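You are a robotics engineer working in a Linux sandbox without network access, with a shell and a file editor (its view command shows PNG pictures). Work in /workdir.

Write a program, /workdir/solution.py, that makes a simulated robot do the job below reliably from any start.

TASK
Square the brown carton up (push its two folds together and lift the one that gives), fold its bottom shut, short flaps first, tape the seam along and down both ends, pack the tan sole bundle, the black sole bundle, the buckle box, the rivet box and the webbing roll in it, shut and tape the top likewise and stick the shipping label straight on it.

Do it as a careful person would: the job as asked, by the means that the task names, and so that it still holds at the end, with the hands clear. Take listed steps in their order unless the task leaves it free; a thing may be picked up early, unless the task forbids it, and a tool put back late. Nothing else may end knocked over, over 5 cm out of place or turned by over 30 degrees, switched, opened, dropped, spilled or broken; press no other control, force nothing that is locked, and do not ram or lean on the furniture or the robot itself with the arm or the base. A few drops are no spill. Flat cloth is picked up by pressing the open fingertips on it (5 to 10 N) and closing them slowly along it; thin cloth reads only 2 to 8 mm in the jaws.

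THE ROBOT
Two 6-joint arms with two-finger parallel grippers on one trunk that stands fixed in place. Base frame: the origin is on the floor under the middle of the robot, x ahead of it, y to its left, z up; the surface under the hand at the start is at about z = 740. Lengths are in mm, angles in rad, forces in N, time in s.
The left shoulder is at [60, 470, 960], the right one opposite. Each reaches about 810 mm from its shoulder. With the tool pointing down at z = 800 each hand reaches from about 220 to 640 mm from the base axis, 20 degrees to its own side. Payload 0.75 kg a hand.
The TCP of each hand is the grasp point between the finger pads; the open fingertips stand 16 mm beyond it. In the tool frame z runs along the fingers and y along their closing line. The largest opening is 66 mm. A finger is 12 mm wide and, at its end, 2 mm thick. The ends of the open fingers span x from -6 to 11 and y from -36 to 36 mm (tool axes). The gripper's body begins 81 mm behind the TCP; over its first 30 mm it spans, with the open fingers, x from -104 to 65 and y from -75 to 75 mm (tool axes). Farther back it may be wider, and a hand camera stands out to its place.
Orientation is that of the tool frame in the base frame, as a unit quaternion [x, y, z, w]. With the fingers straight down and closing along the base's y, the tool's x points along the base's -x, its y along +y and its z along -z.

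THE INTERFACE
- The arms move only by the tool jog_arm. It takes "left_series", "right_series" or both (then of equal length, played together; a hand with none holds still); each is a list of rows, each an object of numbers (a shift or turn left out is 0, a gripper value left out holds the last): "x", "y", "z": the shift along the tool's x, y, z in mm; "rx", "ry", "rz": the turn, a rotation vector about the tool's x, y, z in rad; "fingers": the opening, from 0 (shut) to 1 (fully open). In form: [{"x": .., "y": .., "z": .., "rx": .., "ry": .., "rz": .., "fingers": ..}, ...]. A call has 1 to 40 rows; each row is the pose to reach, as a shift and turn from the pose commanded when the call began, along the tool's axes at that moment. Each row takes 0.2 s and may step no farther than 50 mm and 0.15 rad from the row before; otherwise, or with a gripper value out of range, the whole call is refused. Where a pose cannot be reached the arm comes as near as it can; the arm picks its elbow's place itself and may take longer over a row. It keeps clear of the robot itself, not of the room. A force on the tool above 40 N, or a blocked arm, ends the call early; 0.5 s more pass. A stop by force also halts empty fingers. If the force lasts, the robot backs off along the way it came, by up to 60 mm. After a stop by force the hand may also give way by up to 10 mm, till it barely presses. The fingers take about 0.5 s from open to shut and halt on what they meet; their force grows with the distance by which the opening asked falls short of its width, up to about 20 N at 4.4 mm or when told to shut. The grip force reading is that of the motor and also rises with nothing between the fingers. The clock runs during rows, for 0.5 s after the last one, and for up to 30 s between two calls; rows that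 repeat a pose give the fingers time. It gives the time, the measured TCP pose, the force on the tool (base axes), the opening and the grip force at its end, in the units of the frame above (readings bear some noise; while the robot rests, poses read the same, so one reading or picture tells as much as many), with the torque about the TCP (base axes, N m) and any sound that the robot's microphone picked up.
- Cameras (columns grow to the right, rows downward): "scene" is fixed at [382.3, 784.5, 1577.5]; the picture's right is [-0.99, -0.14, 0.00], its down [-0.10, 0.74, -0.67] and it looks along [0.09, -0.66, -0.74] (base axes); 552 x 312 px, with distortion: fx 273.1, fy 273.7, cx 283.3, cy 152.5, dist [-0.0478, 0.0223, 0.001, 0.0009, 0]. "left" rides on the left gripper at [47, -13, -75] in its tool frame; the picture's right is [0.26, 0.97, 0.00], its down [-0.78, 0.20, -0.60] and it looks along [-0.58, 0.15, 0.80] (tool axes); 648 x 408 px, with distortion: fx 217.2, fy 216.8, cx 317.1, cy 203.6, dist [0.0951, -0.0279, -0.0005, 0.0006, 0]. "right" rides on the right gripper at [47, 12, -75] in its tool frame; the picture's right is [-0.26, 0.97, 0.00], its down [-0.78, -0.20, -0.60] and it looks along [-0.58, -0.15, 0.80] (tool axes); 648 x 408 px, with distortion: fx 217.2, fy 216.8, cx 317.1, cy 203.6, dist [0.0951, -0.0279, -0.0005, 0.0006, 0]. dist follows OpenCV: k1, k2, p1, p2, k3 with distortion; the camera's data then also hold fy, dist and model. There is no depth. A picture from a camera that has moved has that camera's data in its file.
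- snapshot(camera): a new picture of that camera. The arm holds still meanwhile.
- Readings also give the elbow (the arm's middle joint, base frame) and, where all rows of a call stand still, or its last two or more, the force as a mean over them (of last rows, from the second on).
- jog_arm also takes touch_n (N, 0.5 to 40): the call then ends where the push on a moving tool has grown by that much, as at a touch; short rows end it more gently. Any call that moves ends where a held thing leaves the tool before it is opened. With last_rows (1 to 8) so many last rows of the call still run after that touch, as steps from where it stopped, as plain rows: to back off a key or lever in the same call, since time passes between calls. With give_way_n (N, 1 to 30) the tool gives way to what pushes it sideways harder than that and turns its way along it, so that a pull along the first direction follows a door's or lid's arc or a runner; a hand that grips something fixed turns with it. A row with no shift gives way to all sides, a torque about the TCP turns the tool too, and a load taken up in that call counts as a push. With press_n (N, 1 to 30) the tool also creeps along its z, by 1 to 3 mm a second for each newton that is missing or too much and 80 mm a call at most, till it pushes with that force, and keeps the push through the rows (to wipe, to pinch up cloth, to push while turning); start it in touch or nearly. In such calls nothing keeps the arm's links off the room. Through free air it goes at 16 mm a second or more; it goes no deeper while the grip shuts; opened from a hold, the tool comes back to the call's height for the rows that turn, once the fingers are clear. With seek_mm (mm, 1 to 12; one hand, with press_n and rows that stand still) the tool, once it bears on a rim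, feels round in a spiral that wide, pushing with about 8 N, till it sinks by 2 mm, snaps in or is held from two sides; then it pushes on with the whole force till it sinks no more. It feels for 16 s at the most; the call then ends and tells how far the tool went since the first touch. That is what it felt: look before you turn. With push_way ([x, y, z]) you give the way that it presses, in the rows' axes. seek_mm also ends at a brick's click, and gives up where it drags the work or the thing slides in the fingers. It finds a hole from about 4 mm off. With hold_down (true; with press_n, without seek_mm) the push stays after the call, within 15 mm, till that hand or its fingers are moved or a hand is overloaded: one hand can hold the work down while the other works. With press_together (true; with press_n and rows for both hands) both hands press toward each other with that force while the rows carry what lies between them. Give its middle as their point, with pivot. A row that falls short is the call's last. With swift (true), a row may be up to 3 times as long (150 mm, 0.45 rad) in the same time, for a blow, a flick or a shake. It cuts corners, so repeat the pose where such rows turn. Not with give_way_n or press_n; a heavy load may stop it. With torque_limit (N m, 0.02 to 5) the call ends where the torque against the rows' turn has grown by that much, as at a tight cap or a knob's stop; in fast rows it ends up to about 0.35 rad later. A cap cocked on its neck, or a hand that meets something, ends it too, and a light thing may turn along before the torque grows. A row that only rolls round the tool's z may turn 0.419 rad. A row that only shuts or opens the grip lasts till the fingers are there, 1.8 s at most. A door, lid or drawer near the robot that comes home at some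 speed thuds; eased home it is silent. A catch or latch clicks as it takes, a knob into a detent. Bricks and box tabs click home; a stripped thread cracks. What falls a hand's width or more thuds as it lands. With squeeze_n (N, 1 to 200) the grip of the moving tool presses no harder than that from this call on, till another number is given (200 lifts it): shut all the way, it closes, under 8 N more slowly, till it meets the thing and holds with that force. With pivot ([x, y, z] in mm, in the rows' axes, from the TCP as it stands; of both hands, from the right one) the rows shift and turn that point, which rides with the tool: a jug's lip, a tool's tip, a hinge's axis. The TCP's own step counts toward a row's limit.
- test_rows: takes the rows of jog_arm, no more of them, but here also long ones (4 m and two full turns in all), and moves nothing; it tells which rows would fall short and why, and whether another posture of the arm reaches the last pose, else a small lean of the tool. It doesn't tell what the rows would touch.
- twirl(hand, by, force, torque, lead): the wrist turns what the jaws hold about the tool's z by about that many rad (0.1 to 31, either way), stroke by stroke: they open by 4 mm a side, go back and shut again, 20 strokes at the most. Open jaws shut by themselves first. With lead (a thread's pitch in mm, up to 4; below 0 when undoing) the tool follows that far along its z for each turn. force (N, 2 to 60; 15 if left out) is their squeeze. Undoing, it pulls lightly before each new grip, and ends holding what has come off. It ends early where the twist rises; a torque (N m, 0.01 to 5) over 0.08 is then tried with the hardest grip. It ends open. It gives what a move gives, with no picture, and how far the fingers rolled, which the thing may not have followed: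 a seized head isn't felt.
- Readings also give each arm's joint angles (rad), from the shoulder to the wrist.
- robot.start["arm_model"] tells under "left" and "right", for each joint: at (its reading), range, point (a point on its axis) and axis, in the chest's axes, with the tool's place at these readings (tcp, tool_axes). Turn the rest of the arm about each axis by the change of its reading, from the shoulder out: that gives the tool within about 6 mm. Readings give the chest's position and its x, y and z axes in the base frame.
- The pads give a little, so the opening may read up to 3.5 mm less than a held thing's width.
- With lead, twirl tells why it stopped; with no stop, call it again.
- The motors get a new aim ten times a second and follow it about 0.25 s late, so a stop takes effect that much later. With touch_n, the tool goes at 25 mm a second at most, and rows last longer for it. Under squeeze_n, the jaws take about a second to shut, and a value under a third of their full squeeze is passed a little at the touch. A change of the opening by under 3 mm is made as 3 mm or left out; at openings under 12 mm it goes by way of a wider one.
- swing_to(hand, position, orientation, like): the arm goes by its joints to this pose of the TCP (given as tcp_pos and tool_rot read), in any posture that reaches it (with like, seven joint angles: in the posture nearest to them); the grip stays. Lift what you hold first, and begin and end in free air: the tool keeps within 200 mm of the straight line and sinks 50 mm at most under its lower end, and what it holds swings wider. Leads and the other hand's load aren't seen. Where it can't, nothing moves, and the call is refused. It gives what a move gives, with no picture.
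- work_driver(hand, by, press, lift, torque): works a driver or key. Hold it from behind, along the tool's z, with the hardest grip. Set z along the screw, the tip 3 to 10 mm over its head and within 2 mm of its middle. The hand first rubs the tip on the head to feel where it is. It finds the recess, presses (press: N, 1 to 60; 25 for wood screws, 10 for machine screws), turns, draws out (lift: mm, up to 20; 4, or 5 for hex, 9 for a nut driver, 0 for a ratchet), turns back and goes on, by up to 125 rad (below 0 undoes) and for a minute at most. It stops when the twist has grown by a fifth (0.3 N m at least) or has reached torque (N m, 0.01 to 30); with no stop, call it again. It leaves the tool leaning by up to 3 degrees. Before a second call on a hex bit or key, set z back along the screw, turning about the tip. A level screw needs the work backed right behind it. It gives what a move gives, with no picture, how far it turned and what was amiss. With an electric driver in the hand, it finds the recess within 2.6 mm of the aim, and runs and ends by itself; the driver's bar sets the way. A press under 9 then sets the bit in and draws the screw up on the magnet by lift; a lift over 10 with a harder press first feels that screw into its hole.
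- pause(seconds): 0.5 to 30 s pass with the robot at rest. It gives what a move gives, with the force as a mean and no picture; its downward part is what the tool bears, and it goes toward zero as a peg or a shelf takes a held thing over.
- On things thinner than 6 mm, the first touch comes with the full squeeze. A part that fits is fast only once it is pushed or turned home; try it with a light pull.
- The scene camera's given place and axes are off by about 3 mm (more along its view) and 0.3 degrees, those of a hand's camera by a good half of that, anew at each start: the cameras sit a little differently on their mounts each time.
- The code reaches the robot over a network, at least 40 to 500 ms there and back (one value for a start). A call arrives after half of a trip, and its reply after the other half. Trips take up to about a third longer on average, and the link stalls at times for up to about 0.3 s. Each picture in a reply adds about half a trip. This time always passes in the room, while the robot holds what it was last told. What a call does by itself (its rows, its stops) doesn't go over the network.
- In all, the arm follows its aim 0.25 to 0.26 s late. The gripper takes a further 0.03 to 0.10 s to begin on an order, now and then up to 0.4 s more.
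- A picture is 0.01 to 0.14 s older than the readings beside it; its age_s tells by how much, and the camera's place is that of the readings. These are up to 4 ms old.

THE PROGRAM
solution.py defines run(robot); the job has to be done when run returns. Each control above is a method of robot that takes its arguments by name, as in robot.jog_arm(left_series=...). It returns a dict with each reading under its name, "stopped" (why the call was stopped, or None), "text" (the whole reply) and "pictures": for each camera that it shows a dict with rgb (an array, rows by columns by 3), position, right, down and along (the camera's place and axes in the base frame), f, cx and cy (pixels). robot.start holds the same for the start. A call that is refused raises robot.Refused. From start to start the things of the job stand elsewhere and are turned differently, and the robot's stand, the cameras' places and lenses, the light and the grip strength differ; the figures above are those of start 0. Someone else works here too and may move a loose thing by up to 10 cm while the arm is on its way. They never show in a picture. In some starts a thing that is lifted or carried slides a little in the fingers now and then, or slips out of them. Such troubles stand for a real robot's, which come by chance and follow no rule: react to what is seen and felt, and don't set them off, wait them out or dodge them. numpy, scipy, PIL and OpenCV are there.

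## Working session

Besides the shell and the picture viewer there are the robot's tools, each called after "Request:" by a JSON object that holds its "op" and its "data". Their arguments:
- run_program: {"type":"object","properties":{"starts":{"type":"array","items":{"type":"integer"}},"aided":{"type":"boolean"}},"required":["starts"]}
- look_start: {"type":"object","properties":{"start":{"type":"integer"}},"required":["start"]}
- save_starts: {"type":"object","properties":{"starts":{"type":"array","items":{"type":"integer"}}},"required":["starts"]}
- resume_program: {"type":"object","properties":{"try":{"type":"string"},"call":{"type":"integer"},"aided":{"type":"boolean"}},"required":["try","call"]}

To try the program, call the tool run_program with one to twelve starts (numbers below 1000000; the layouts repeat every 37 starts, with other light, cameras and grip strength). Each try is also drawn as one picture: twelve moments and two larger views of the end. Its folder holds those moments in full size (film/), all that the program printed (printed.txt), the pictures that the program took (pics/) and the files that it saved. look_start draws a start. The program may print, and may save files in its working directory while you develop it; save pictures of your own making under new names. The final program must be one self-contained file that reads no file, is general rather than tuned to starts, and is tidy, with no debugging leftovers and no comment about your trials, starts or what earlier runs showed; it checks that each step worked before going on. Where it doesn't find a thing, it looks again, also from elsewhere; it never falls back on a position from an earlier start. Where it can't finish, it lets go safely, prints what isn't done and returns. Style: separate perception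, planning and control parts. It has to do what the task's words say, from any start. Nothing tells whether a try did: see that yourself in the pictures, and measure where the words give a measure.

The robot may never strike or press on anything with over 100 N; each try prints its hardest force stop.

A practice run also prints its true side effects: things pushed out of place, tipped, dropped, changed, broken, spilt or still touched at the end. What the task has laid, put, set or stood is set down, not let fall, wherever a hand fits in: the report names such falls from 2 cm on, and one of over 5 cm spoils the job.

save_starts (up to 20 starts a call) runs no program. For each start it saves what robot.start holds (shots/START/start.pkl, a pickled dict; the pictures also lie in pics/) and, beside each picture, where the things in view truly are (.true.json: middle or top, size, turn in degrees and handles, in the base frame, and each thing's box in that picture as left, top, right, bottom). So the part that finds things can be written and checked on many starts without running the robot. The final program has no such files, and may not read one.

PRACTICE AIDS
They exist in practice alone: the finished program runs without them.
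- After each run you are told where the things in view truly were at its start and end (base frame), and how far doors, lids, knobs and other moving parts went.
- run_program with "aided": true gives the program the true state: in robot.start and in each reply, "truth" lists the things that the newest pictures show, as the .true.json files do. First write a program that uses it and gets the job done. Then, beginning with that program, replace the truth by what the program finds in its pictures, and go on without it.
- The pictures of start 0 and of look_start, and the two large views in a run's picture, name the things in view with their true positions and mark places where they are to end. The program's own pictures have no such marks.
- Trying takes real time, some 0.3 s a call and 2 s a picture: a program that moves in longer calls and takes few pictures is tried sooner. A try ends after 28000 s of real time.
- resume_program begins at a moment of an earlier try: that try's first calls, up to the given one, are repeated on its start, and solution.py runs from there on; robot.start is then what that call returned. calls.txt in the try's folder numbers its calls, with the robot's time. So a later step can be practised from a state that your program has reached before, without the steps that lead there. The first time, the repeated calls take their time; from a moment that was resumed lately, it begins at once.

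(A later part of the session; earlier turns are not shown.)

```bash
cd /workdir && cat src/kin.py src/percept.py
```

```text
import numpy as np
import cv2
from scipy.optimize import least_squares
from scipy.spatial.transform import Rotation

# ======================================================================
# Geometry.  Poses are 4 x 4 matrices in mm; angles are degrees, except joint angles.
# ======================================================================

SIDE = {'left': 1.0, 'right': -1.0}
OTHER = {'left': 'right', 'right': 'left'}
UPPER_ARM, FOREARM, HAND, ELBOW_OFFSET, REACH = 305.8, 300.0, 199.7, 0.1965, 596.0
TIP = 16.0
JOINT_RANGE = np.array([[-3.054, 3.054], [-1.815, 1.221], [0.035, 3.106],
                        [-3.054, 3.054], [-1.832, 2.199], [-3.054, 3.054]])


class Trouble(Exception):
    """A step cannot be carried out or did not work."""


def vec(*values):
    return np.array(values, float)


def unit(v):
    return np.asarray(v, float) / np.linalg.norm(v)


def cos(degrees):
    return np.cos(np.radians(degrees))


def sin(degrees):
    return np.sin(np.radians(degrees))


def wrap(angle, period=360.0):
    return (angle + period / 2) % period - period / 2


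def shift(x=0.0, y=0.0, z=0.0):
    T = np.eye(4)
    T[:3, 3] = x, y, z
    return T


def spin(axis, degrees):
    T = np.eye(4)
    a, b = (axis + 1) % 3, (axis + 2) % 3
    T[a, a] = T[b, b] = cos(degrees)
    T[b, a] = sin(degrees)
    T[a, b] = -T[b, a]
    return T


def rx(degrees):
    return spin(0, degrees)


def ry(degrees):
    return spin(1, degrees)


def rz(degrees):
    return spin(2, degrees)


def frame(R, p):
    T = np.eye(4)
    T[:3, :3], T[:3, 3] = R, p
    return T


def inv(T):
    return frame(T[:3, :3].T, -T[:3, :3].T @ T[:3, 3])


def place(T, points):
    return np.asarray(points, float) @ T[:3, :3].T + T[:3, 3]


def nudge(six):
    """The pose for a shift and a rotation vector."""
    return frame(cv2.Rodrigues(np.array(six[3:], float))[0], six[:3])


def as_six(T):
    return np.r_[T[:3, 3], Rotation.from_matrix(T[:3, :3]).as_rotvec()]


def heading(T):
    return float(np.degrees(np.arctan2(T[1, 0], T[0, 0])))


def tool(point, fingers, camera, back=TIP):
    """The tool pose with the fingertips at a point, pointing along `fingers`, camera side towards `camera`."""
    z = unit(fingers)
    x = unit(np.asarray(camera, float) - z * np.dot(camera, z))
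    return frame(np.column_stack([x, np.cross(z, x), z]), np.asarray(point, float) - back * z)


def tip_of(T):
    return T[:3, 3] + TIP * T[:3, 2]


def shoulder(side):
    return vec(60.0, 470.0 * SIDE[side], 960.0)


def chain(side, q):
    """Frames of the upper arm, forearm, rolled forearm and tool for six joint angles."""
    s, d = -SIDE[side], np.degrees(q)
    upper = shift(*shoulder(side)) @ rz(s * d[0]) @ ry(d[1] + np.degrees(ELBOW_OFFSET))
    fore = upper @ shift(z=UPPER_ARM) @ ry(d[2] - np.degrees(ELBOW_OFFSET))
    wrist = fore @ shift(z=FOREARM) @ rz(s * d[3])
    return upper, fore, wrist, wrist @ ry(d[4]) @ rz(s * d[5]) @ shift(z=HAND)


def forward(side, q):
    return chain(side, q)[3]


def inverse(side, T):
    """Both wrist solutions (elbow up) for a tool pose; none when it is out of reach."""
    s = -SIDE[side]
    w = T[:3, 3] - T[:3, 2] * HAND - shoulder(side)
    reach = np.linalg.norm(w)
    if not 120 < reach < REACH:
        return []
    c = (reach ** 2 - UPPER_ARM ** 2 - FOREARM ** 2) / (2 * UPPER_ARM * FOREARM)
    bend = np.arccos(c)
    upper = np.arctan2(np.hypot(w[0], w[1]), w[2]) - np.arctan2(FOREARM * np.sin(bend), UPPER_ARM + FOREARM * c)
    waist = np.arctan2(w[1], w[0])
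    M = (rz(np.degrees(waist)) @ ry(np.degrees(upper + bend))).T @ frame(T[:3, :3], 0)
    pitch = np.arccos(np.clip(M[2, 2], -1, 1))
    return [vec(s * waist, upper - ELBOW_OFFSET, bend + ELBOW_OFFSET, s * np.arctan2(k * M[1, 2], k * M[0, 2]),
                k * pitch, s * np.arctan2(k * M[2, 1], -k * M[2, 0])) for k in (1, -1)]


def nearest_posture(side, T, q):
    """The joint angles for a pose that follow on from q without a jump, or None."""
    found = [q + wrap(a - q, 2 * np.pi) for a in inverse(side, T)]
    return min(found, key=lambda a: np.abs(a - q).sum()) if found else None


def joint_margin(q):
    return float(min((q - JOINT_RANGE[:, 0]).min(), (JOINT_RANGE[:, 1] - q).min()))


def posture(side, T):
    """The joint angles for a pose with the wrist bent the usual way."""
    found = inverse(side, T)
    if not found or joint_margin(found[0]) < 0.03:
        raise Trouble(f'the {side} arm cannot reach {np.round(T[:3, 3])}')
    return found[0]


def joint_axes(side, q):
    """Axis and a point of each joint, the link frames, for six joint angles."""
    upper, fore, wrist, hand = links = chain(side, q)
    s = -SIDE[side]
    axes = np.array([vec(0, 0, s), upper[:3, 1], upper[:3, 1], s * fore[:3, 2], wrist[:3, 1], s * hand[:3, 2]])
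    return axes, np.array([T[:3, 3] for T in (upper, upper, fore, wrist, wrist, wrist)]), links


def gravity_levers(side, q):
    """For each joint, the gravity torque of a unit lever along the upper arm, forearm, tool z and tool x."""
    axes, _, (upper, fore, _, hand) = joint_axes(side, q)
    along = np.array([upper[:3, 2], fore[:3, 2], hand[:3, 2], hand[:3, 0]])
    levers = axes @ np.cross(along, vec(0, 0, -1)).T
    levers[2:, 0] = levers[3:, 1] = 0
    return levers


def between(A, B, share, about=TIP):
    """A pose part of the way from A to B, with the point `about` mm beyond the TCP going straight."""
    A, B = A @ shift(z=about), B @ shift(z=about)
    return A @ nudge(as_six(inv(A) @ B) * share) @ shift(z=-about)


# ======================================================================
# Perception: box models fitted to outlines in the pictures
# ======================================================================

TABLE_Z = 740.0
TABLE_COLOUR = vec(134, 172, 139)
CELL = 5.0
GRID = np.dstack(np.meshgrid(np.arange(100, 900, CELL), np.arange(-760, 760, CELL), indexing='ij'))
WORK_AREA = (np.abs(GRID[..., 0] - 490) < 240) & (np.abs(GRID[..., 1]) < 620)
CUBE = np.array([[x, y, z] for x in (0, 1) for y in (0, 1) for z in (0, 1)], float)
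CUBE_EDGES = [(a, b) for a in range(8) for b in range(a) if np.abs(CUBE[a] - CUBE[b]).sum() == 1]


def block(T, low, high):
    """The eight corners of a box that spans from low to high in the frame T."""
    return place(T, np.asarray(low) + CUBE * (np.asarray(high) - np.asarray(low)))


def ramp(value, low, high):
    return np.clip((value - low) / (high - low), 0, 1)


def finger_solids(T, width):
    """The two fingers of a gripper at the tool pose T."""
    solids = []
    for sign in (1, -1):
        section = [(-6, 11, 0, 2, TIP), (-16, 22, 0, 24, -42), (-16, 30, 0, 28, -62), (-16, 30, 0, 28, -72)]
        solids.append(place(T, [(x, sign * (width / 2 + y), z)
                                for x0, x1, y0, y1, z in section for x in (x0, x1) for y in (y0, y1)]))
    return solids


def hand_solids(T, width):
    """Fingers, rail, both cameras and motor housing."""
    return finger_solids(T, width) + [block(T, (-25, -76, -112), (25, 76, -80)), block(T, (25, -35, -125), (66, 35, -72)),
                                      block(T, (-105, -30, -152), (-25, 30, -92)), block(T, (-32, -38, -205), (32, 38, -112))]


def limb_solids(side, q):
    upper, fore, wrist, _ = chain(side, q)
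    return [block(upper, (-75, -50, -60), (45, 50, UPPER_ARM + 35)), block(fore, (-32, -48, -35), (32, 48, FOREARM + 30)),
            block(shift(*shoulder(side)), (-100, -100, -130), (100, 100, 0))]


class View:
    """A picture, its camera, and how strongly each pixel shows each colour."""

    def __init__(self, picture, balance=None):
        self.pose = frame(np.column_stack([picture[k] for k in ('right', 'down', 'along')]), picture['position'])
        self.lens = np.array([[picture['f'], 0, picture['cx']], [0, picture['fy'], picture['cy']], [0, 0, 1]])
        self.dist = np.array(picture['dist'], float)
        self.rgb = picture['rgb'].astype(np.float32)
        self.shape = self.rgb.shape[:2]
        self.hidden = np.zeros(self.shape, np.uint8)
        self.balance = self.table_balance() if balance is None else balance
        self.rgb *= self.balance.astype(np.float32)
        soft = np.log(cv2.GaussianBlur(self.rgb, (0, 0), 0.7) + 6)
        self.r, self.b, self.light = soft[..., 0] - soft[..., 1], soft[..., 2] - soft[..., 1], soft[..., 1]
        self.maps = {}

    def table_balance(self):
        """Channel gains that give the green table top its usual colour."""
        colours = self.from_above(self.rgb)[0][WORK_AREA]
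        red, green, blue = colours.T
        table = (green > 1.1 * red) & (green > 1.08 * blue) & (green < 1.5 * red) & (green > 60)
        return TABLE_COLOUR / np.median(colours[table], axis=0) if table.sum() > 200 else np.ones(3)

    def colour(self, name):
        if name not in self.maps:
            self.maps[name] = COLOURS[name](self.r, self.b, self.light).astype(np.float32)
        return self.maps[name]

    def project(self, points, pose=None):
        """Pixels of points, and which of them lie within the lens's field."""
        local = place(inv(self.pose if pose is None else pose), points)
        x, y = (local[:, :2] / np.maximum(local[:, 2:], 1.0)).T
        radius = np.hypot(x, y)
        ahead = (local[:, 2] > 5) & (radius < 1.85)
        r2 = np.minimum(radius, 1.85) ** 2
        k1, k2, p1, p2, k3 = self.dist
        gain = 1 + r2 * (k1 + r2 * (k2 + r2 * k3))
        u = x * gain + ahead * (2 * p1 * x * y + p2 * (r2 + 2 * x * x))
        v = y * gain + ahead * (p1 * (r2 + 2 * y * y) + 2 * p2 * x * y)
        return np.column_stack([u, v]) * self.lens.diagonal()[:2] + self.lens[:2, 2], ahead

    def rays(self, pixels):
        flat = cv2.undistortPointsIter(np.array(pixels, float).reshape(-1, 1, 2), self.lens, self.dist, None, None,
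                                       (cv2.TERM_CRITERIA_COUNT, 25, 0))[:, 0]
        return np.column_stack([flat, np.ones(len(flat))]) @ self.pose[:3, :3].T

    def at_height(self, pixels, z):
        rays = self.rays(pixels)
        return self.pose[:3, 3] + rays * ((z - self.pose[2, 3]) / np.minimum(rays[:, 2], -1e-3))[:, None]

    def sample(self, image, pixels, outside=0):
        """Interpolated image values at a two-dimensional array of pixels."""
        pixels = np.clip(pixels, -50, 2000).astype(np.float32)
        return cv2.remap(image, pixels[..., 0], pixels[..., 1], cv2.INTER_LINEAR, borderValue=outside)

    def from_above(self, image, z=TABLE_Z, grid=GRID):
        """An image resampled on a level grid, and where that grid is seen."""
        pixels, ahead = self.project(np.dstack([grid, np.full(grid.shape[:2], z)]).reshape(-1, 3))
        pixels = np.where(ahead[:, None], pixels, -50).reshape(grid.shape)
        return self.sample(image, pixels), self.sample(self.hidden, pixels, 1) == 0

    def paint(self, image, solid, value):
        """Fill the outline of a convex solid."""
        pairs = CUBE_EDGES if len(solid) == 8 else [(a, b) for a in range(len(solid)) for b in range(a)]
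        a, b = solid[np.array(pairs).T]
        points = (a + (b - a) * np.linspace(0, 1, 7)[:, None, None]).reshape(-1, 3)
        points = points[place(inv(self.pose), points)[:, 2] > 5]
        if len(points) > 2:
            pixels = np.clip(self.project(points)[0], -3000, 3000)
            cv2.fillConvexPoly(image, cv2.convexHull(np.round(pixels * 8).astype(np.int32)), value, shift=3)

    def hide(self, solids, margin=3):
        mask = np.zeros(self.shape, np.uint8)
        for solid in solids:
            self.paint(mask, solid, 1)
        self.hidden |= cv2.dilate(mask, np.ones((2 * margin + 1,) * 2, np.uint8))

    def outline(self, solids, spacing=7.0):
        """Points on the joint outline of some boxes, as weights of their corners, with outward normals."""
        corners = np.concatenate(solids)
        ends = np.array([(8 * k + a, 8 * k + b) for k in range(len(solids)) for a, b in CUBE_EDGES])
        pixels = np.clip(self.project(corners)[0], -200, 900)
        counts = np.clip(np.linalg.norm(pixels[ends[:, 0]] - pixels[ends[:, 1]], axis=1) // spacing, 0, 40).astype(int)
        pairs = np.repeat(ends, counts, axis=0)
        if not len(pairs):
            return pairs, np.zeros(0), np.zeros((0, 2))
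        share = np.concatenate([(np.arange(n) + 0.5) / n for n in counts if n])
        (here, ahead), (on, _) = (self.project(along_edges(corners, pairs, share + d)) for d in (0, 0.002))
        normal = (on - here)[:, ::-1] * [1, -1]
        normal /= np.linalg.norm(normal, axis=1, keepdims=True) + 1e-9
        covered = np.zeros(self.shape, np.uint8)
        for solid in solids:
            self.paint(covered, solid, 255)
        sides = self.sample(covered, here[:, None] + normal[:, None] * vec(-2, 2)[:, None]).astype(float)
        normal *= np.sign(sides[:, 0] - sides[:, 1])[:, None]
        keep = (ahead & (np.abs(sides[:, 0] - sides[:, 1]) > 200)
                & (self.sample(self.hidden, here[:, None], 1)[:, 0] == 0))
        outermost = keep.copy()
        for k in np.flatnonzero(keep):
            gap = (here[keep] - here[k])
            outward = gap @ normal[k]
            beside = np.abs(gap @ (normal[k, ::-1] * [1, -1])) < spacing
            outermost[k] = not np.any(beside & (outward > 0.05) & (outward < 4) & (normal[keep] @ normal[k] > 0.99)
                                      & np.any(pairs[keep] != pairs[k], axis=1))
        return pairs[outermost], share[outermost], normal[outermost]

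    def find_steps(self, colour, pixels, normal, reach):
        """Where the colour ends along each normal, and whether that step is clear."""
        side = max(3, min(int(reach) // 2, 8))
        steps = np.arange(-reach - side, reach + side + 1)
        line = pixels[:, None] + normal[:, None] * steps[:, None]
        seen = self.sample(self.hidden, line, 1) == 0
        level = np.cumsum(np.pad((self.sample(self.colour(colour), line) - 0.5) * seen, ((0, 0), (1, 0))), axis=1)
        cut = np.arange(side, len(steps) - side + 1)
        contrast = (2 * level[:, cut] - level[:, cut - side] - level[:, cut + side]) / side
        best = (contrast - 0.25 * ((steps[cut] - 0.5) / reach) ** 2).argmax(axis=1)
        rough = pixels + normal * (steps[cut][best] - 0.5)[:, None]
        strip = self.sample(self.rgb, rough[:, None] + normal[:, None] * np.arange(-3, 3.1, 0.5)[:, None])
        inner, outer = strip[:, :2].mean(axis=1), strip[:, -2:].mean(axis=1)
        step = inner - outer
        mix = np.einsum('nkc,nc->nk', strip[:, 2:-2] - outer[:, None], step) / ((step ** 2).sum(axis=1)[:, None] + 1)
        fine = np.clip((np.clip(mix, -0.2, 1.2) - 0.5).sum(axis=1) * 0.5, -1.5, 1.5)
        return rough + normal * fine[:, None], contrast[np.arange(len(best)), best] > 0.6


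COLOURS = {
    'card': lambda r, b, light: ramp(r - b, 0.16, 0.3) * ramp(r, -0.06, 0.03) * ramp(r, 0.55, 0.42),
    'board': lambda r, b, light: 1 - ramp(np.minimum(-r, -b), 0.04, 0.13),
    'table': lambda r, b, light: ramp(np.minimum(-r, -b), 0.04, 0.13),
< truncated lines 355-363 >
...t parameters until the model's outlines lie on the colour steps in the views.

    `model(p)` lists (colour, boxes); `cameras(p)`, if given, lists the views' poses.  Returns the
    parameters and, for each view and part, how many outline points were looked at and how many agree."""
    guess = np.array(guess, float)
    p = guess.copy()
    for reach in reaches:
        parts, marks = model(p), []
        for v, view in enumerate(views):
            view.pose = cameras(p)[v] if cameras else view.pose
            for k, (colour, solids) in enumerate(parts):
                pairs, share, normal = view.outline(solids)
                if len(pairs):
                    pixels = view.project(along_edges(np.concatenate(solids), pairs, share))[0]
                    found, clear = view.find_steps(colour, pixels, normal, reach)
                    marks.append((v, k, len(pairs), pairs[clear], share[clear], normal[clear], found[clear]))

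        def misses(p):
            corners = [np.concatenate(solids) for _, solids in model(p)]
            poses = cameras(p) if cameras else [None] * len(views)
            return [((views[v].project(along_edges(corners[k], pairs, share), poses[v])[0] - found) * normal).sum(axis=1)
                    for v, k, _, pairs, share, normal, found in marks] + [np.zeros(0)]

        for _ in range(2):
            miss = np.concatenate(misses(p))
            slopes = np.column_stack([(np.concatenate(misses(p + d)) - miss) * 100 for d in np.diag(spread) / 100])
            move, scale = np.zeros(len(p)), max(0.7, reach / 6)
            for _ in range(8):
                weight = 0.2 / (1 + ((miss + slopes @ move) / scale) ** 2) ** 2 / scale ** 2
                move = -np.linalg.solve(slopes.T @ (slopes * weight[:, None]) + np.eye(len(p)),
                                        slopes.T @ (weight * miss) + (p - guess) / spread)
            p = p + move * spread
    tally = np.zeros((len(views), len(parts), 2))
    for (v, k, count, *_), miss in zip(marks, misses(p)):
        tally[v, k] = count, (np.abs(miss) < 1.5).sum()
    for v, view in enumerate(views):
        view.pose = cameras(p)[v] if cameras else view.pose
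    return p, tally


# The carton's frame: origin under the middle of its front wall's outside; x from the bottom to the top
# opening, y along that wall towards the fold it shares with the left wall, z into the tube.
CARD, LENGTH, WIDTH, HEIGHT, FLAP = 3.5, 220.0, 160.0, 101.0, 80.0


def wall_frames(shear):
    """For each wall a frame on the middle of its inner face (y along it, z into the tube) and its span."""
    side = vec(0, -WIDTH * cos(shear), WIDTH * sin(shear))
    return {'front': (shift(z=CARD), LENGTH),
            'left': (shift(*(side / 2 + vec(0, LENGTH / 2, CARD))) @ rx(180 - shear), WIDTH),
            'back': (shift(*(side + vec(0, 0, CARD))) @ rx(180), LENGTH),
            'right': (shift(*(side / 2 + vec(0, -LENGTH / 2, CARD))) @ rx(-shear), WIDTH)}


def carton_plates(shear, flaps=None):
    """Walls and flaps by name; shear is 90 for a square tube, a flap's angle is 90 when it is shut."""
    plates = {}
    for name, (T, span) in wall_frames(shear).items():
        half = HEIGHT / 2 - (CARD if span == WIDTH else 0)
        plates[name] = block(T, (-half, -span / 2, -CARD), (half, span / 2, 0))
        for end in ('bottom', 'top'):
            hinge = crease(shear, end, name) @ ry((flaps or {}).get((end, name), 0.0))
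            plates[end, name] = block(hinge, (-CARD / 2, 2 - span / 2, 0), (CARD / 2, span / 2 - 2, FLAP))
    return plates


def crease(shear, end, name):
    """A frame on the middle of a flap's crease: x towards the inside of the carton, z along the upright flap."""
    T, span = wall_frames(shear)[name]
    sign = -1 if end == 'bottom' else 1
    half = HEIGHT / 2 - (CARD if span == WIDTH else 0)
    return T @ shift(sign * half, 0, -CARD / 2) @ frame(np.column_stack([(0, 0, 1), (0, -sign, 0), (sign, 0, 0)]), 0)


def level(x, y, yaw, z=TABLE_Z):
    return shift(x, y, z) @ rz(yaw)


def evidence(views, colour, z=TABLE_Z, grid=GRID):
    """On a level grid: towards 1 where the views show the colour, towards -1 where not, 0 where unseen."""
    votes, count = np.zeros(grid.shape[:2]), np.zeros(grid.shape[:2])
    for view in views:
        value, seen = view.from_above(view.colour(colour), z, grid)
        votes += (2 * value - 1) * seen
        count += seen
    return (votes / (count + 0.3)).astype(np.float32)


def within(middle, size, grid=GRID):
    """The grid cells inside a rectangle."""
    local = (grid - middle[:2]) @ rz(middle[2])[:2, :2]
    return np.all(np.abs(local) < np.asarray(size) / 2, axis=-1)


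def best_rectangle(votes, size, allowed=True, rim=20.0, yaws=range(-90, 90, 4), grid=GRID):
    """The place (x, y, yaw) where a rectangle is best filled and its rim is not, and a score up to 1."""
    cell = grid[1, 0, 0] - grid[0, 0, 0]
    half = np.array(size) / 2
    span = np.ceil((np.linalg.norm(half) + rim) / cell)
    x, y = np.mgrid[-span:span + 1, -span:span + 1] * cell
    best = (-1.0, None)
    for yaw in yaws:
        beyond = np.maximum(np.abs(x * cos(yaw) + y * sin(yaw)) - half[0], np.abs(y * cos(yaw) - x * sin(yaw)) - half[1])
        inside, outside = beyond < 0, (beyond >= 0) & (beyond < rim)
        kernel = (inside / inside.sum() - outside / outside.sum()).astype(np.float32) / 2
        score = np.where(allowed, cv2.filter2D(votes, -1, kernel, borderType=cv2.BORDER_CONSTANT), -1)
        at = np.unravel_index(score.argmax(), score.shape)
        best = max(best, (float(score[at]), np.r_[grid[at], yaw]), key=lambda found: found[0])
    return best[1], best[0]


FLAT = carton_plates(2.0)
FLAT_SIZE = (HEIGHT + 2 * FLAP, LENGTH + WIDTH)
BOARD_SIZES = {'right': (300.0, 240.0), 'left': (340.0, 280.0)}


def flat_solids(middle):
    return [place(level(*middle) @ shift(y=WIDTH / 2), plate) for plate in FLAT.values()]


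def board_solid(side, middle):
    half = np.array(BOARD_SIZES[side]) / 2
    return block(level(*middle), (*-half, 0), (*half, 9))


def slot_depth(views, middle):
    """How dark the slots between the upper flaps are, if the flat carton lies this way round."""
    depths = []
    for sign in (1, -1):
        x, y = np.meshgrid(sign * np.arange(62, 120, 4.0), np.arange(16, 45, 1.0), indexing='ij')
        grid = place(level(*middle), np.dstack([x, y, 0 * x]))[..., :2]
        for view in views:
            light, seen = view.from_above(view.light, TABLE_Z + 12, grid)
            if seen.all():
                profile = light.mean(axis=0)
                depths.append(np.median(profile) - profile[8:-8].min())
    return np.mean(depths) if depths else 0.0


def right_way_round(views, middle):
    """The flat carton's middle and yaw, with the bottom flaps towards its -x."""
    x, y, yaw = middle
    return max((vec(x, y, wrap(yaw + turn)) for turn in (0, 180)), key=lambda way: slot_depth(views, way))


class Eyes:
    """Makes views out of pictures, allowing for the joints' and the cameras' errors."""

    JOINT_SPREAD = vec(0.35, 0.3, 0.35, 0.9, 1.3, 4.0)
    MOUNT_SPREAD = vec(1.6, 1.6, 1.6, 0.2, 0.2, 0.2)
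    SCENE_SPREAD = vec(3.0, 3.0, 5.0, 0.35, 0.35, 0.35)

    def __init__(self, arms):
        self.arms = arms
        self.mounts = {camera: np.zeros(6) for camera in ('left', 'right', 'scene')}
        self.balances = {}

    def view(self, camera, picture):
        view = View(picture, self.balances.get(camera))
        view.camera, view.read_pose = camera, view.pose
        view.joints = {side: arm.q.copy() for side, arm in self.arms.items()}
        for side, arm in self.arms.items():
            if side == camera:
                view.hide(finger_solids(forward(side, arm.q), arm.width))
        view.pose = self.true_pose(view, {side: arm.offset for side, arm in self.arms.items()}, self.mounts)
        for side, arm in self.arms.items():
            if side != camera:
                view.hide(hand_solids(arm.pose, arm.width) + limb_solids(side, arm.q))
        return view

    @staticmethod
    def true_pose(view, offsets, mounts):
        mount = mounts[view.camera]
        pose = view.read_pose @ nudge(np.r_[mount[:3], np.radians(mount[3:])])
        if view.camera in SIDE:
            q = view.joints[view.camera]
            pose = forward(view.camera, q + offsets[view.camera]) @ inv(forward(view.camera, q)) @ pose
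        return pose

    def wrist_rolls(self, views):
        """The roll error of each wrist that makes all views agree best about where the table shows."""
        offsets = {side: np.zeros(6) for side in SIDE}

        def votes(view):
            view.pose = self.true_pose(view, offsets, self.mounts)
            return evidence([view], 'table')[WORK_AREA]

        fixed = 2 * sum(votes(view) for view in views if view.camera == 'scene')
        for side in SIDE:
            def agreement(roll):
                offsets[side][5] = np.radians(roll)
                own = [votes(view) for view in views if view.camera == side]
                return np.sum((fixed + sum(own)) ** 2 - sum(v ** 2 for v in own))
            agreement(max(np.arange(-12, 12.1, 1.5), key=agreement))
        return offsets

    def calibrate(self, views):
        """Find the boards, the table's edge and the flat carton, and from them the errors of joints and cameras."""
        rolls = self.wrist_rolls(views)
        card, table = evidence(views, 'card', TABLE_Z + 10), evidence(views, 'table')
        middle, score = best_rectangle(card, FLAT_SIZE, WORK_AREA)
        if score < 0.45:
            raise Trouble('the flat carton is not to be seen')
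        table[within(middle, np.add(FLAT_SIZE, 16))] = 1
        boards = [best_rectangle(-table, size, WORK_AREA & (SIDE[side] * (GRID[..., 1] - middle[1]) > 150))[0]
                  for side, size in BOARD_SIZES.items()]
        rise = np.convolve(table[:, np.abs(GRID[0, :, 1]) < 550].mean(axis=1), vec(1, 1, 1, -1, -1, -1), 'same')
        edge = GRID[5 + rise[5:60].argmax(), 0, 0]
        middle = right_way_round(views, middle)

        def errors(p):
            return ({'left': np.radians(p[11:17]), 'right': np.radians(p[17:23])},
                    {'left': p[23:29], 'right': p[29:35], 'scene': p[35:41]})

        def model(p):
            return [('board', flat_solids(p[:3])), ('board', [board_solid('right', p[3:6])]),
                    ('board', [board_solid('left', p[6:9])]),
                    ('table', [block(level(p[9], 0, p[10]), (0, -500, -0.1), (12, 500, 0))])]

        guess = np.r_[middle, *boards, edge, 0, np.degrees(np.r_[rolls['left'], rolls['right']]), np.zeros(18)]
        spread = np.r_[[20, 20, 6] * 3, 20, 3, self.JOINT_SPREAD, self.JOINT_SPREAD,
                       self.MOUNT_SPREAD, self.MOUNT_SPREAD, self.SCENE_SPREAD]
        p, tally = fit(views, model, guess, spread, (20, 14, 8, 4, 3), lambda p: [self.true_pose(v, *errors(p)) for v in views])
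        for side in SIDE:
            looked, agreed = tally[[view.camera == side for view in views], :3].sum(axis=(0, 1))
            if agreed < max(120, 0.5 * looked):
                raise Trouble(f'the {side} camera does not agree with the other ones')
        offsets, self.mounts = errors(p)
        for camera in self.mounts:
            self.balances[camera] = np.median([view.balance for view in views if view.camera == camera], axis=0)
        return offsets, {'right': p[3:6], 'left': p[6:9]}, level(p[9], 0, p[10]), right_way_round(views, p[:3]), tally


def tube_middle(shear):
    return vec(0, -WIDTH / 2 * cos(shear), CARD + WIDTH / 2 * sin(shear))


class Carton:
    """The carton standing on the table, on its open lower flaps or on its shut ones.

    The yaw is the heading of its long walls towards the left end; `flaps` are the angles of the upper flaps."""

    def __init__(self, x, y, yaw, shear=90.0, legs=True, flaps=None):
        self.x, self.y, self.yaw, self.shear, self.legs = x, y, yaw, shear, legs
        self.flaps = {**dict.fromkeys(('front', 'left', 'back', 'right'), 0.0), **(flaps or {})}
        self.rim = level(x, y, yaw, TABLE_Z + HEIGHT + (FLAP if legs else CARD / 2))
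        self.frame = self.rim @ shift(z=-HEIGHT / 2) @ rz(-90) @ ry(90) @ shift(*-tube_middle(shear))

    def changed(self, flaps=None, **others):
        now = {name: getattr(self, name) for name in ('x', 'y', 'yaw', 'shear', 'legs')}
        return Carton(**{**now, **others}, flaps={**self.flaps, **(flaps or {})})

    def crease(self, name):
        return self.frame @ crease(self.shear, 'bottom', name)

    def solids(self, without=()):
        """Walls and flaps, but for the named upper flaps."""
        angles = {('bottom', name): angle for name, angle in self.flaps.items()}
        return [place(self.frame, plate) for key, plate in carton_plates(self.shear, angles).items()
                if not (key[0] == 'bottom' and key[1] in without or key[0] == 'top' and not self.legs)]


GOODS = {'tan sole bundle': (142, 54, 38), 'black sole bundle': (129, 49, 38), 'buckle box': (75, 48, 36),
         'rivet box': (60, 42, 32), 'webbing roll': (54, 54, 25)}
BOARD_Z, GUN_Z, LABEL_Z = 749.0, 778.0, 824.0


def goods_box(name, T):
    """The box round one of the goods; its frame is under its middle, x along its length."""
    length, width, height = GOODS[name]
    return block(T, (-length / 2, -width / 2, 0), (length / 2, width / 2, height))


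def gun_boxes(U):
    """The gun's frame: origin in the middle of its roller, x towards its nose, y towards the roll, z along the axles."""
    return [block(U, (-160, -10, -29), (-48, 113, 29)), block(U, (-48, -14, -29), (12, 28, 29)),
            block(U, (-296, 21, -17), (-160, 45, 17))]


class Bench:
    """Where the things on the table are."""

    def __init__(self, edge, boards):
        self.edge, self.boards = edge, boards
        self.carton = self.gun = self.label = None
        self.goods = {}

    def obstacles(self, *without):
        """Boxes round everything but the named things and flaps."""
        middle = (self.boards['left'][1] + self.boards['right'][1]) / 2
        found = [block(self.edge, (0, -800, -100), (800, 800, 0)), block(np.eye(4), (-400, -800, 0), (203, 800, 838)),
                 block(self.edge @ shift(488, middle - 10) @ ry(36), (0, -225, 0), (60, 225, 335))]
        found += [board_solid(side, middle) for side, middle in self.boards.items()]
        found += [goods_box(name, T) for name, T in self.goods.items() if name not in without]
        if self.gun is not None and 'gun' not in without:
            found += gun_boxes(self.gun)
        if self.label is not None:
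            found.append(block(self.label, (-34, -61, -76), (88, 61, -3)))
            if 'label' not in without:
                found.append(block(self.label, (-57, -38, -1), (57, 38, 1)))
        if self.carton is not None and 'carton' not in without:
            found += self.carton.solids(without)
        return found
```

```bash
cd /workdir && cat src/plan.py src/control.py
```

```text
# ======================================================================
# Planning: clearances and hand poses
# ======================================================================

def skin(solid, spacing):
    """Points on the edges and diagonals of a convex solid."""
    pairs = [(a, b) for a in range(len(solid)) for b in range(a)]
    return np.concatenate([np.linspace(solid[a], solid[b], int(np.linalg.norm(solid[a] - solid[b]) / spacing) + 2)
                           for a, b in pairs])


def thinned(points, cell):
    return points[np.unique(np.round(points / cell), axis=0, return_index=True)[1]]


FINGER_SKIN = thinned(skin(finger_solids(np.eye(4), 0)[0], 4.0), 5.0)
BODY_SKIN = thinned(np.concatenate([skin(solid, 9.0) for solid in hand_solids(np.eye(4), 0)[2:]]), 10.0)


def hand_points(T, width, tips=0.0):
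    """Points all over a hand, leaving out the last `tips` mm of the fingers."""
    finger = FINGER_SKIN[FINGER_SKIN[:, 2] <= TIP - tips] + vec(0, width / 2, 0)
    return place(T, np.concatenate([finger, finger * vec(1, -1, 1), BODY_SKIN]))


def gap(points, boxes, enough=60.0):
    """The least distance from some points to some boxes, up to `enough`; below zero inside."""
    low, high, least = points.min(axis=0) - enough, points.max(axis=0) + enough, enough
    for box in boxes:
        if np.all(box.max(axis=0) > low) and np.all(box.min(axis=0) < high):
            edges = box[[4, 2, 1]] - box[0]
            size = np.sqrt((edges ** 2).sum(axis=1))
            beyond = np.abs((edges / size[:, None]) @ (points - box.mean(axis=0)).T) - size[:, None] / 2
            least = min(least, (np.sqrt((np.maximum(beyond, 0) ** 2).sum(axis=0)) + np.minimum(beyond.max(axis=0), 0)).min())
    return least


def hand_boxes(T, width):
    """Boxes that enclose a hand."""
    return hand_solids(T, width)[2:] + [block(T, (-12, -width / 2 - 10, -15), (16, width / 2 + 10, TIP)),
                                        block(T, (-16, -width / 2 - 28, -80), (30, width / 2 + 28, -15))]


def ease(side, poses, obstacles, width, tips=0.0, beat=0.0):
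    """How comfortably an arm takes these poses in turn: 1 with room to spare, below 0 not at all.

    `obstacles` is a list of boxes, or one such list for each pose.  The search ends once it cannot beat `beat`."""
    least, q = 1.0, None
    for T in poses:
        found = inverse(side, T)
        if not found:
            return -np.inf
        q = found[0] if q is None else q + wrap(found[0] - q, 2 * np.pi)
        stretch = np.linalg.norm(T[:3, 3] - HAND * T[:3, 2] - shoulder(side))
        least = min(least, (REACH - stretch) / 20, joint_margin(q) / 0.25 - 0.2, q[4] / 0.25 - 0.3)
    for k, T in enumerate(poses):
        if least > beat:
            boxes = obstacles[k] if obstacles and isinstance(obstacles[0], list) else obstacles
            least = min(least, gap(hand_points(T, width, tips), boxes, 12) / 12)
    return least


def best_of(side, options, poses_of, obstacles, width, tips=0.0):
    """The first option whose poses are comfortable, or else the most comfortable one, and its comfort."""
    best, most = None, 0.0
    for option in options:
        comfort = ease(side, poses_of(option), obstacles, width, tips, most)
        if comfort > most:
            best, most = option, comfort
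        if most >= 1:
            break
    return best, most


def choose(side, options, poses_of, obstacles, width, tips=0.0, what='do that'):
    best, _ = best_of(side, options, poses_of, obstacles, width, tips)
    if best is None:
        raise Trouble(f'the {side} hand has no room to {what}')
    return best


def choose_both(shares, poses_of, obstacles, widths, tips=0.0, what='do that'):
    """An option for each hand such that they also keep clear of each other.

    Each of `shares` gives both hands a list of options; `obstacles` is a list of boxes for each pose."""
    best, most = None, 0.0
    for options, first in ((options, first) for options in shares for first in SIDE):
        one, comfort = best_of(first, options[first], poses_of, obstacles, widths[first], tips)
        if comfort > most:
            both = [boxes + hand_boxes(T, widths[first] + 16) for boxes, T in zip(obstacles, poses_of(one))]
            two, other = best_of(OTHER[first], options[OTHER[first]], poses_of, both, widths[OTHER[first]], tips)
            if min(comfort, other) > most:
                best, most = {first: one, OTHER[first]: two}, min(comfort, other)
        if most >= 0.9:
            break
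    if best is None:
        raise Trouble(f'the hands have no room to {what}')
    print(what, 'comfort', round(most, 2))
    return best


FOREARM_SKIN = thinned(skin(block(np.eye(4), (-32, -48, 0), (32, 48, FOREARM + 30)), 20.0), 25.0)


def home(side):
    """A pose high above the hand's own board, out of the other one's way."""
    return tool((330, 380 * SIDE[side], 1050), (0.1, 0, -1), (-1, 0, 0))


def straight(side, q, T):
    """Joint angles that take the hand straight from q to a pose, or None."""
    start, way = forward(side, q), [q]
    count = int(np.linalg.norm(T[:3, 3] - start[:3, 3]) / 15) + 1
    for k in range(1, count + 1):
        after = nearest_posture(side, between(start, T, k / count), way[-1])
        if after is None or joint_margin(after) < 0.05 or np.abs(after - way[-1]).max() > 0.4:
            return None
        way.append(after)
    return way


def route(side, start, end, shape, obstacles, room=24.0):
    """Joint angles along a clear way between two postures; `shape` are points that ride with the tool."""
    def clearance(q):
        _, fore, _, hand = chain(side, q)
        return min(gap(place(hand, shape), obstacles, room), gap(place(fore, FOREARM_SKIN), obstacles, room))

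    def exits(q):
        T, least = forward(side, q), min(clearance(q), 12) - 3
        inward = unit((shoulder(side) - T[:3, 3]) * (1, 1, 0))
        ways = [straight(side, q, shift(*(inward * near + vec(0, 0, up))) @ T @ shift(z=-back))
                for back, up, near in ((0, 0, 0), (0, 45, 0), (45, 0, 0), (0, 100, 0), (100, 0, 0), (50, 100, 0),
                                       (0, 70, 70), (0, 170, 0), (0, 170, 90), (0, 20, 110), (0, 260, 60))]
        return [(way, clearance(way[-1])) for way in ways if way and all(clearance(q) >= least for q in way[::2])]

    def sweep(a, b):
        return np.abs(a - b) @ vec(450, 450, 400, 150, 220, 90)

    def clear(a, b, at_a, at_b):
        length = sweep(a, b)
        shares = np.linspace(0, 1, int(length / 25) + 2)
        return all(clearance(a + (b - a) * s) >= min(room, at_a + 0.1 * s * length, at_b + 0.1 * (1 - s) * length) - 3
                   for s in shares[np.argsort(np.arange(len(shares)) % 4, kind='stable')])

    if clearance(end) < 0:
        raise Trouble(f'the {side} hand has no room at {np.round(forward(side, end)[:3, 3])}')
    vias = [[], [posture(side, home(side))], [posture(side, shift(-40, -SIDE[side] * 130, 90) @ home(side))]]
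    plans = [(out, via, back, at_a, at_b) for out, at_a in exits(start) for back, at_b in exits(end) for via in vias]

    def cost(plan):
        out, via, back, at_a, at_b = plan
        stops = [start, out[-1], *via, back[-1], end]
        return sum(map(sweep, stops, stops[1:])) + 25 * (2 * room - at_a - at_b)

    tried = {}
    for out, via, back, at_a, at_b in sorted(plans, key=cost):
        stops, margins = [out[-1], *via, back[-1]], [at_a, *[room] * len(via), at_b]
        for leg in zip(stops, stops[1:], margins, margins[1:]):
            key = np.r_[leg[0], leg[1]].tobytes()
            tried[key] = tried[key] if key in tried else clear(*leg)
            if not tried[key]:
                break
        else:
            across = [q for a, b in zip(stops, stops[1:]) for q in np.linspace(a, b, int(sweep(a, b) / 15) + 2)[1:]]
            return out + across + back[-2::-1]
    raise Trouble(f'the {side} hand finds no clear way to {np.round(forward(side, end)[:3, 3])}')


def pointings(tilts):
    """Ways to point the fingers down, the more upright ones first, as poses with the fingertips at the origin."""
    return [rz(towards) @ ry(-tilt) @ rz(roll) @ tool((0, 0, 0), (0, 0, -1), (-1, 0, 0))
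            for tilt in tilts for towards in range(0, 360, 30) for roll in range(0, 360, 45)]


def touching(pointing, point, normal, off=0.0):
    """A pointing, moved so that shut fingertips stand `off` before a point of a surface; `normal` points into it."""
    corners = place(pointing, [(x, y, TIP) for x in (-6, 11) for y in (-2, 2)])
    depth = corners @ normal
    leading = np.average(corners, axis=0, weights=np.exp(depth / 2))
    return shift(*(point - leading - normal * (depth.max() - leading @ normal + off))) @ pointing


def pressing(carton, name, angle, pointing, way=1, along=0.0, radius=60.0, off=0.0):
    """Shut fingertips on a flap's outer face (way 1) or inner face (-1), and the direction in which they push."""
    F = carton.crease(name) @ ry(angle)
    normal = way * F[:3, 0]
    return touching(rz(carton.yaw) @ pointing, place(F, (-way * CARD / 2, along, radius)), normal, off), normal


DIAGONAL = np.degrees(np.arctan2(WIDTH + 2 * CARD, LENGTH + 2 * CARD))


def straddle(side, shear, tilt, camera, swivel, off=0.0):
    """An open hand with a pad on either side of an upright corner, in a frame whose x runs along the carton's diagonal."""
    corner = (LENGTH / 2 + CARD + WIDTH / 2 * cos(shear), WIDTH / 2 + CARD, 0)
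    wall = 2 * (DIAGONAL + swivel)
    return (rz(90 + 90 * SIDE[side] - DIAGONAL) @ shift(*np.negative(corner)) @ rz(DIAGONAL + swivel)
            @ shift(33 * sin(wall) - off - max(11 * camera * sin(tilt), -6 * camera * sin(tilt)), 33 * cos(wall))
            @ ry(tilt) @ tool((0, 0, 0), (1, 0, 0), (0, 0, camera)))


def flap_grips(carton, name, alongs, tilts=(0, 20, 35, 50), depth=30):
    """Hand poses that pinch an upper flap, leaning along its crease; `alongs` are places on that crease."""
    F = carton.crease(name) @ ry(carton.flaps[name])
    return [F @ tool((0, along, FLAP - depth), (0, sin(way * tilt), -cos(tilt)), (0, camera, 0))
            for tilt in tilts for along in alongs for way in (1, -1)[:2 if tilt else 1] for camera in (1, -1)]


def on_flap(angle, radius, along, off=4.0):
    """In a crease's frame, a point just off the outer face of its flap."""
    return place(ry(angle), (-off, along, radius))


def hook(side, point, tilt, swivel=0.0, lean=0.0, width=66.0):
    """In the carton's frame: the hand whose outer finger lays its pad's edge against the fold on that side."""
    s = SIDE[side]
    T = rx(-s * lean) @ rz(s * swivel) @ tool((0, 0, 0), (0, -s * sin(tilt), -cos(tilt)), (-1, 0, 0))
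    return shift(*point) @ T @ shift(y=-s * width / 2)


def opening_stage(C, shear, heights, slide, back_off=-1.5):
    """Both hooks for a tube opened to `shear`, slid to the right by `slide` times its shrinking, and the diagonal."""
    y = -slide * WIDTH * (1 - cos(shear))
    swivel, lean = np.interp(shear, (10, 16), (0, -90)), np.interp(shear, (12, 40, 90), (0, 5, 50))
    left = hook('left', (-10, y + LENGTH / 2 + CARD * sin(shear) - 6 * sin(swivel) * cos(lean) + back_off,
                         heights[0] + 4 * sin(lean)), 15, swivel, lean)
    right = hook('right', (-10, y - LENGTH / 2 - WIDTH * cos(shear) - back_off,
                           heights[1] + WIDTH * (sin(shear) - sin(2)) - np.interp(shear, (20, 70), (0, 10))),
                 np.interp(shear, (20, 70), (15, 25)))
    return C @ left, C @ right, C[:3, :3] @ unit((0, LENGTH + WIDTH * cos(shear), -WIDTH * sin(shear)))


def corner_grips(carton, name, end, tilts=(55, 45, 65)):
    """Poses, in the frame of an upright long flap, that pinch it by its corner at the left or right end."""
    way = -np.sign(place(inv(carton.crease(name)), carton.crease(end)[:3, 3])[1])
    return [tool((0, -way * (LENGTH / 2 - 34), 46), (0, way * sin(tilt), -cos(tilt)), (0, 0, camera))
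            for tilt in tilts for camera in (1, -1)]


ROLLER = 12.0
GUN_GRIP = tool((-172, 33, -12), (sin(35), 0, -cos(35)), (1, 0, 0))


def gun_at(along, height, lean):
    """In the rim's frame: the gun with its roller there and its handle leaning forward."""
    return shift(along, 0, height) @ ry(lean) @ frame(np.column_stack([(0, 0, -1), (-1, 0, 0), (0, 1, 0)]), 0)


GRIP_DEPTH = 13.0
SLOTS = {'tan sole bundle': [(38, 0, 0, -90)], 'black sole bundle': [(-31, 0, 0, -90)],
         **dict.fromkeys(('buckle box', 'rivet box', 'webbing roll'),
                         [(36, -33, 38, -90), (-29, -30, 38, -90), (-29, 34, 38, -90), (36, 40, 38, -90), (38, 0, 38, 0)])}


def packing(bench, name):
    """How to hold one of the goods (in its own frame), and the hand's poses to take it and to put it down."""
    length, width, height = GOODS[name]
    floor = level(bench.carton.x, bench.carton.y, bench.carton.yaw, TABLE_Z + 2 * CARD)
    others = [goods_box(other, T) for other, T in bench.goods.items() if other != name]
    slots = [floor @ level(x, y, yaw, z) for x, y, z, yaw in SLOTS[name]]
    slots = [T for T in slots if len(slots) == 1 or gap(skin(goods_box(name, shift(z=12) @ T), 8), others) > 6]

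    def poses(option):
        slot, turn, lean, roll = option
        grip = shift(z=height - GRIP_DEPTH) @ ry(-lean) @ tool((0, 0, 0), (0, 0, -1), (-1, 0, 0))
        return grip, bench.goods[name] @ rz(turn) @ grip, shift(z=abs(sin(roll)) * width / 2) @ slot @ rx(roll) @ grip

    def checked(option):
        _, take, put = poses(option)
        return [shift(z=15) @ put, shift(z=50) @ put, shift(z=140) @ put, take, shift(z=50) @ take]

    options = [(slot, turn, lean, roll) for roll in (0, 4, -4, 8, -8, 12, -12) for lean in (0, 7, 15, 22, 29, 36) for slot in slots
               for turn in ((0, 180) if length > width else range(0, 360, 30))]
    option = choose('right', options, checked, bench.obstacles(name), width + 8, 8, f'pack the {name}')
    print(name, (inv(floor)@option[0])[:3,3], option[1:]); why('right',checked(option),bench.obstacles(name), width + 8, 8)
    return *poses(option), option[0]


# ======================================================================
# Control: soft arms made to follow poses
# ======================================================================

FRICTION_BAND = vec(0.005, 0.010, 0.008, 0.003, 0.0023, 0.005)
SAG = np.array([[0, 0, 0, 0], [0.0165, 0.010, 0.0024, 0], [0, 0.0098, 0.0022, 0],
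                [0, 0, 0.009, 0], [0, 0, 0.005, 0], [0, 0, 0, 0]])
COMPLIANCE = vec(0.0105, 0.0035, 0.003, 0.022, 0.0125, 0.012)
ROW_TIME, ROW_SHIFT, ROW_TURN, LONGEST_SHIFT, LONGEST_TURN = 0.2, 32.0, 0.10, 46.0, 0.14


def in_steps(ways, step, turn, least=1, about=TIP):
    """Equally long lists of poses, filled in alike so that no step is longer than given."""
    filled = {side: way[:1] for side, way in ways.items()}
    for k in range(len(next(iter(ways.values()))) - 1):
        gaps = np.array([as_six(inv(way[k]) @ way[k + 1]) for way in ways.values()])
        count = max(least, int(np.ceil(max(np.linalg.norm(gaps[:, :3], axis=1).max() / step,
                                           np.linalg.norm(gaps[:, 3:], axis=1).max() / turn))))
        for side, way in ways.items():
            filled[side] += [between(way[k], way[k + 1], i / count, about) for i in range(1, count + 1)]
    return filled


def row(change, fingers):
    values = dict(zip(('x', 'y', 'z', 'rx', 'ry', 'rz'), as_six(change).tolist()))
    return values if fingers is None else {**values, 'fingers': float(np.clip(fingers / 66.0, 0, 1))}


class Arm:
    """One arm: turns wanted tool poses into commands that allow for sag and joint friction."""

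    def __init__(self, side, reading):
        self.side = side
        self.offset = np.zeros(6)
        self.bias = np.zeros(6)
        self.way = np.zeros(6)
        self.push = np.zeros(3)
        self.push_at = vec(0, 0, TIP)
        self.weight, self.weight_at, self.load = 0.0, np.zeros(3), []
        self.read(reading)
        self.rejoin()

    def read(self, reading):
        self.q = np.delete(reading[self.side + '_joint angles'], 2)
        self.force = np.array(reading[self.side + '_wrist_force'])
        self.width = reading[self.side + '_grip_width']

    def sag(self, q):
        """How far the joints yield to gravity, to the load and to the push that the hand is to give."""
        axes, points, links = joint_axes(self.side, q)
        torque = (np.cross(axes, place(links[3], self.push_at) - points) @ self.push
                  + np.cross(axes, place(links[3], self.weight_at) - points)[:, 2] * self.weight) / 1000
        return (SAG * gravity_levers(self.side, q)).sum(1) - COMPLIANCE * torque

    @property
    def pose(self):
        """Where the tool is believed to be."""
        return forward(self.side, self.q + self.offset)

    @property
    def lag(self):
        """How far the fingertips are from where they were sent."""
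        return tip_of(self.pose) - tip_of(self.goal)

    def boxes(self):
        """Boxes round the arm and what it holds."""
        return (hand_boxes(self.pose, self.width) + limb_solids(self.side, self.q)[:2]
                + [place(self.pose, box) for box in self.load])

    def carry(self, load=(), weight=0.0, weight_at=(0, 0, 0), push_at=(0, 0, TIP)):
        """Tell what the hand holds, all in the tool's frame."""
        self.load, self.weight, self.weight_at, self.push_at = list(load), weight, vec(*weight_at), vec(*push_at)

    def rejoin(self, commanded_here=False):
        """Take the present place as the goal, as after a stop."""
        self.goal, self.q_goal = self.pose, self.q.copy()
        self.command = forward(self.side, self.q if commanded_here else self.aim(self.q))
        self.push = np.zeros(3)

    def aim(self, q):
        """The joint command that brings the readings to q."""
        return q - self.sag(q) + FRICTION_BAND * self.way + self.bias

    def postures(self, poses):
        """The joint readings to aim for along a list of poses."""
        q, found = self.q_goal + self.offset, []
        for T in poses:
            after = nearest_posture(self.side, T, q)
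            if after is None or joint_margin(after) < 0.03 or np.abs(after - q).max() > 0.9:
                raise Trouble(f'the {self.side} arm cannot reach {np.round(T[:3, 3])}')
            q = after
            found.append(q - self.offset)
        return found

    def commands(self, poses, pushes):
        """The poses to command, beginning with the present command, for the hand to pass through these."""
        found = [self.command]
        for T, q, self.push in zip(poses, self.postures(poses), pushes):
            self.way = np.clip(self.way + (q - self.q_goal) / 0.0015, -1, 1)
            self.goal, self.q_goal, self.command = T, q, forward(self.side, self.aim(q))
            found.append(self.command)
        return found

    def correct(self, offset):
        """From now on take the joints to stand this much beyond their readings."""
        self.offset = offset
        self.goal = forward(self.side, self.q_goal + offset)

    def learn(self, gain):
        """Fold the error left after a move through free air into later commands."""
        self.bias += gain * np.clip(self.q_goal - self.q, -0.05, 0.05) * (np.abs(self.way) == 1)
        self.q_goal = self.q.copy()


class Rig:
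    """Both arms and the cameras."""

    def __init__(self, robot):
        self.robot = robot
        self.arms = {side: Arm(side, robot.start) for side in SIDE}
        self.eyes = Eyes(self.arms)
        self.reply = robot.start
        self.bench = None

    def take(self, reply):
        self.reply = reply
        for arm in self.arms.values():
            arm.read(reply)

    def look(self, camera):
        return self.eyes.view(camera, self.robot.snapshot(camera=camera)['pictures'][camera])

    def play(self, tracks, fingers=None, push=None, **options):
        """Run equally long lists of poses, one row each.  Returns why it stopped early, or None.

        `push` gives, for a hand, the force that it is to exert by the last row, or one for each row."""
        fingers = fingers if isinstance(fingers, dict) else dict.fromkeys(tracks, fingers)
        for side, track in tracks.items():
            self.arms[side].postures(track)
        ways = {}
        for side, track in tracks.items():
            arm = self.arms[side]
            wanted = np.array((push or {}).get(side, arm.push), float)
            ways[side] = arm.commands(track, wanted if wanted.ndim == 2 else np.linspace(arm.push, wanted, len(track) + 1)[1:])
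        ways = in_steps(ways, LONGEST_SHIFT, LONGEST_TURN, about=0)
        for first in range(0, len(next(iter(ways.values()))) - 1, 40):
            series = {side + '_series': [row(inv(way[first]) @ T, fingers.get(side)) for T in way[first + 1:first + 41]]
                      for side, way in ways.items()}
            self.take(self.robot.jog_arm(**series, **options))
            stopped = self.reply['stopped'] or ('short of its goal' if 'out of reach' in self.reply['text'] else None)
            if stopped:
                for side in tracks:
                    self.arms[side].rejoin('now the measured one' in self.reply['text'])
                return stopped
        return None

    def move(self, left=None, right=None, speed=160.0, free=False, fingers=None, rows=1, push=None, **options):
        """Go through waypoints with one hand or both in step; `free` says that nothing is touched at the end."""
        ways = {side: way if isinstance(way, list) else [way]
                for side, way in (('left', left), ('right', right)) if way is not None}
        count = max(len(way) for way in ways.values())
        ways = {side: [self.arms[side].goal] + way + way[-1:] * (count - len(way)) for side, way in ways.items()}
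        step = min(ROW_SHIFT, speed * ROW_TIME)
        change = max([np.linalg.norm(force - self.arms[side].push) for side, force in (push or {}).items()], default=0)
        ways = in_steps(ways, step, min(ROW_TURN, step / 100), max(rows, int(change / count / 3) + 1))
        stopped = self.play({side: way[1:] for side, way in ways.items()}, fingers, push, **options)
        if free and not stopped:
            for side in ways:
                self.arms[side].learn(0.7)
        return stopped

    def go(self, side, way, **options):
        return self.move(**{side: way}, **options)

    def travel(self, side, T, fingers=None, without=()):
        """Go round all that is known, but for the named things, to a pose in free air."""
        arm, other = self.arms[side], self.arms[OTHER[side]]
        shape = np.concatenate([hand_points(np.eye(4), max(arm.width, fingers or 0))] + [skin(box, 12.0) for box in arm.load])
        way = route(side, arm.q_goal + arm.offset, posture(side, T), thinned(shape, 12.0),
                    self.bench.obstacles(*without) + other.boxes())
        poses = [forward(side, q) for q in way]
        steps = np.array([as_six(inv(A) @ B) for A, B in zip(poses, poses[1:])])
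        rows = np.r_[0, np.cumsum(np.maximum(np.linalg.norm(steps[:, :3], axis=1) / ROW_SHIFT,
                                             np.linalg.norm(steps[:, 3:], axis=1) / ROW_TURN))]
        times = np.linspace(0, rows[-1], int(rows[-1]) + 2)[1:]
        track = [forward(side, q) for q in np.column_stack([np.interp(times, rows, joint) for joint in np.transpose(way)])]
        stopped = self.play({side: track}, fingers, {side: np.zeros((len(track), 3))})
        if stopped:
            raise Trouble(f'the {side} hand was stopped on its way: {stopped}')
        arm.learn(0.7)

    def settle(self, *sides):
        """Work off the remaining error of hands that hang free."""
        for _ in range(3):
            late = [side for side in sides if np.linalg.norm(self.arms[side].lag) > 1.5]
            if not late:
                break
            self.move(**{side: self.arms[side].goal for side in late}, free=True)

    def rehearse(self, starts, ends, tolerance=1.0, speed=25.0):
        """Repeat a short approach through free air, correcting it each time, until it ends at the right height."""
        for _ in range(5):
            self.move(**{side: [starts[side], ends[side]] for side in ends}, speed=speed)
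            if all(abs(self.arms[side].lag[2]) < tolerance for side in ends):
                break
            for side in ends:
                self.arms[side].learn(0.9)

    def grip(self, side, width, rows=3, **options):
        self.play({side: [self.arms[side].goal] * rows}, width, **options)
        return self.arms[side].width

    def swing(self, side, T, flipped=False):
        """Go by the joints to a pose in free air, in the chosen wrist posture."""
        arm, found = self.arms[side], inverse(side, T)
        if not found or joint_margin(found[flipped]) < 0.03:
            raise Trouble(f'the {side} arm cannot reach {np.round(T[:3, 3])}')
        q = found[flipped] - arm.offset
        arm.way = np.sign(q - arm.q)
        aim = q - arm.sag(q) + FRICTION_BAND * arm.way
        command = forward(side, aim)
        self.take(self.robot.swing_to(hand=side, position=command[:3, 3].tolist(), like=np.insert(aim, 2, 0).tolist(),
                                      orientation=Rotation.from_matrix(command[:3, :3]).as_quat().tolist()))
        arm.goal, arm.q_goal, arm.command, arm.bias = T, q, command, np.zeros(6)
        arm.learn(0.7)
```

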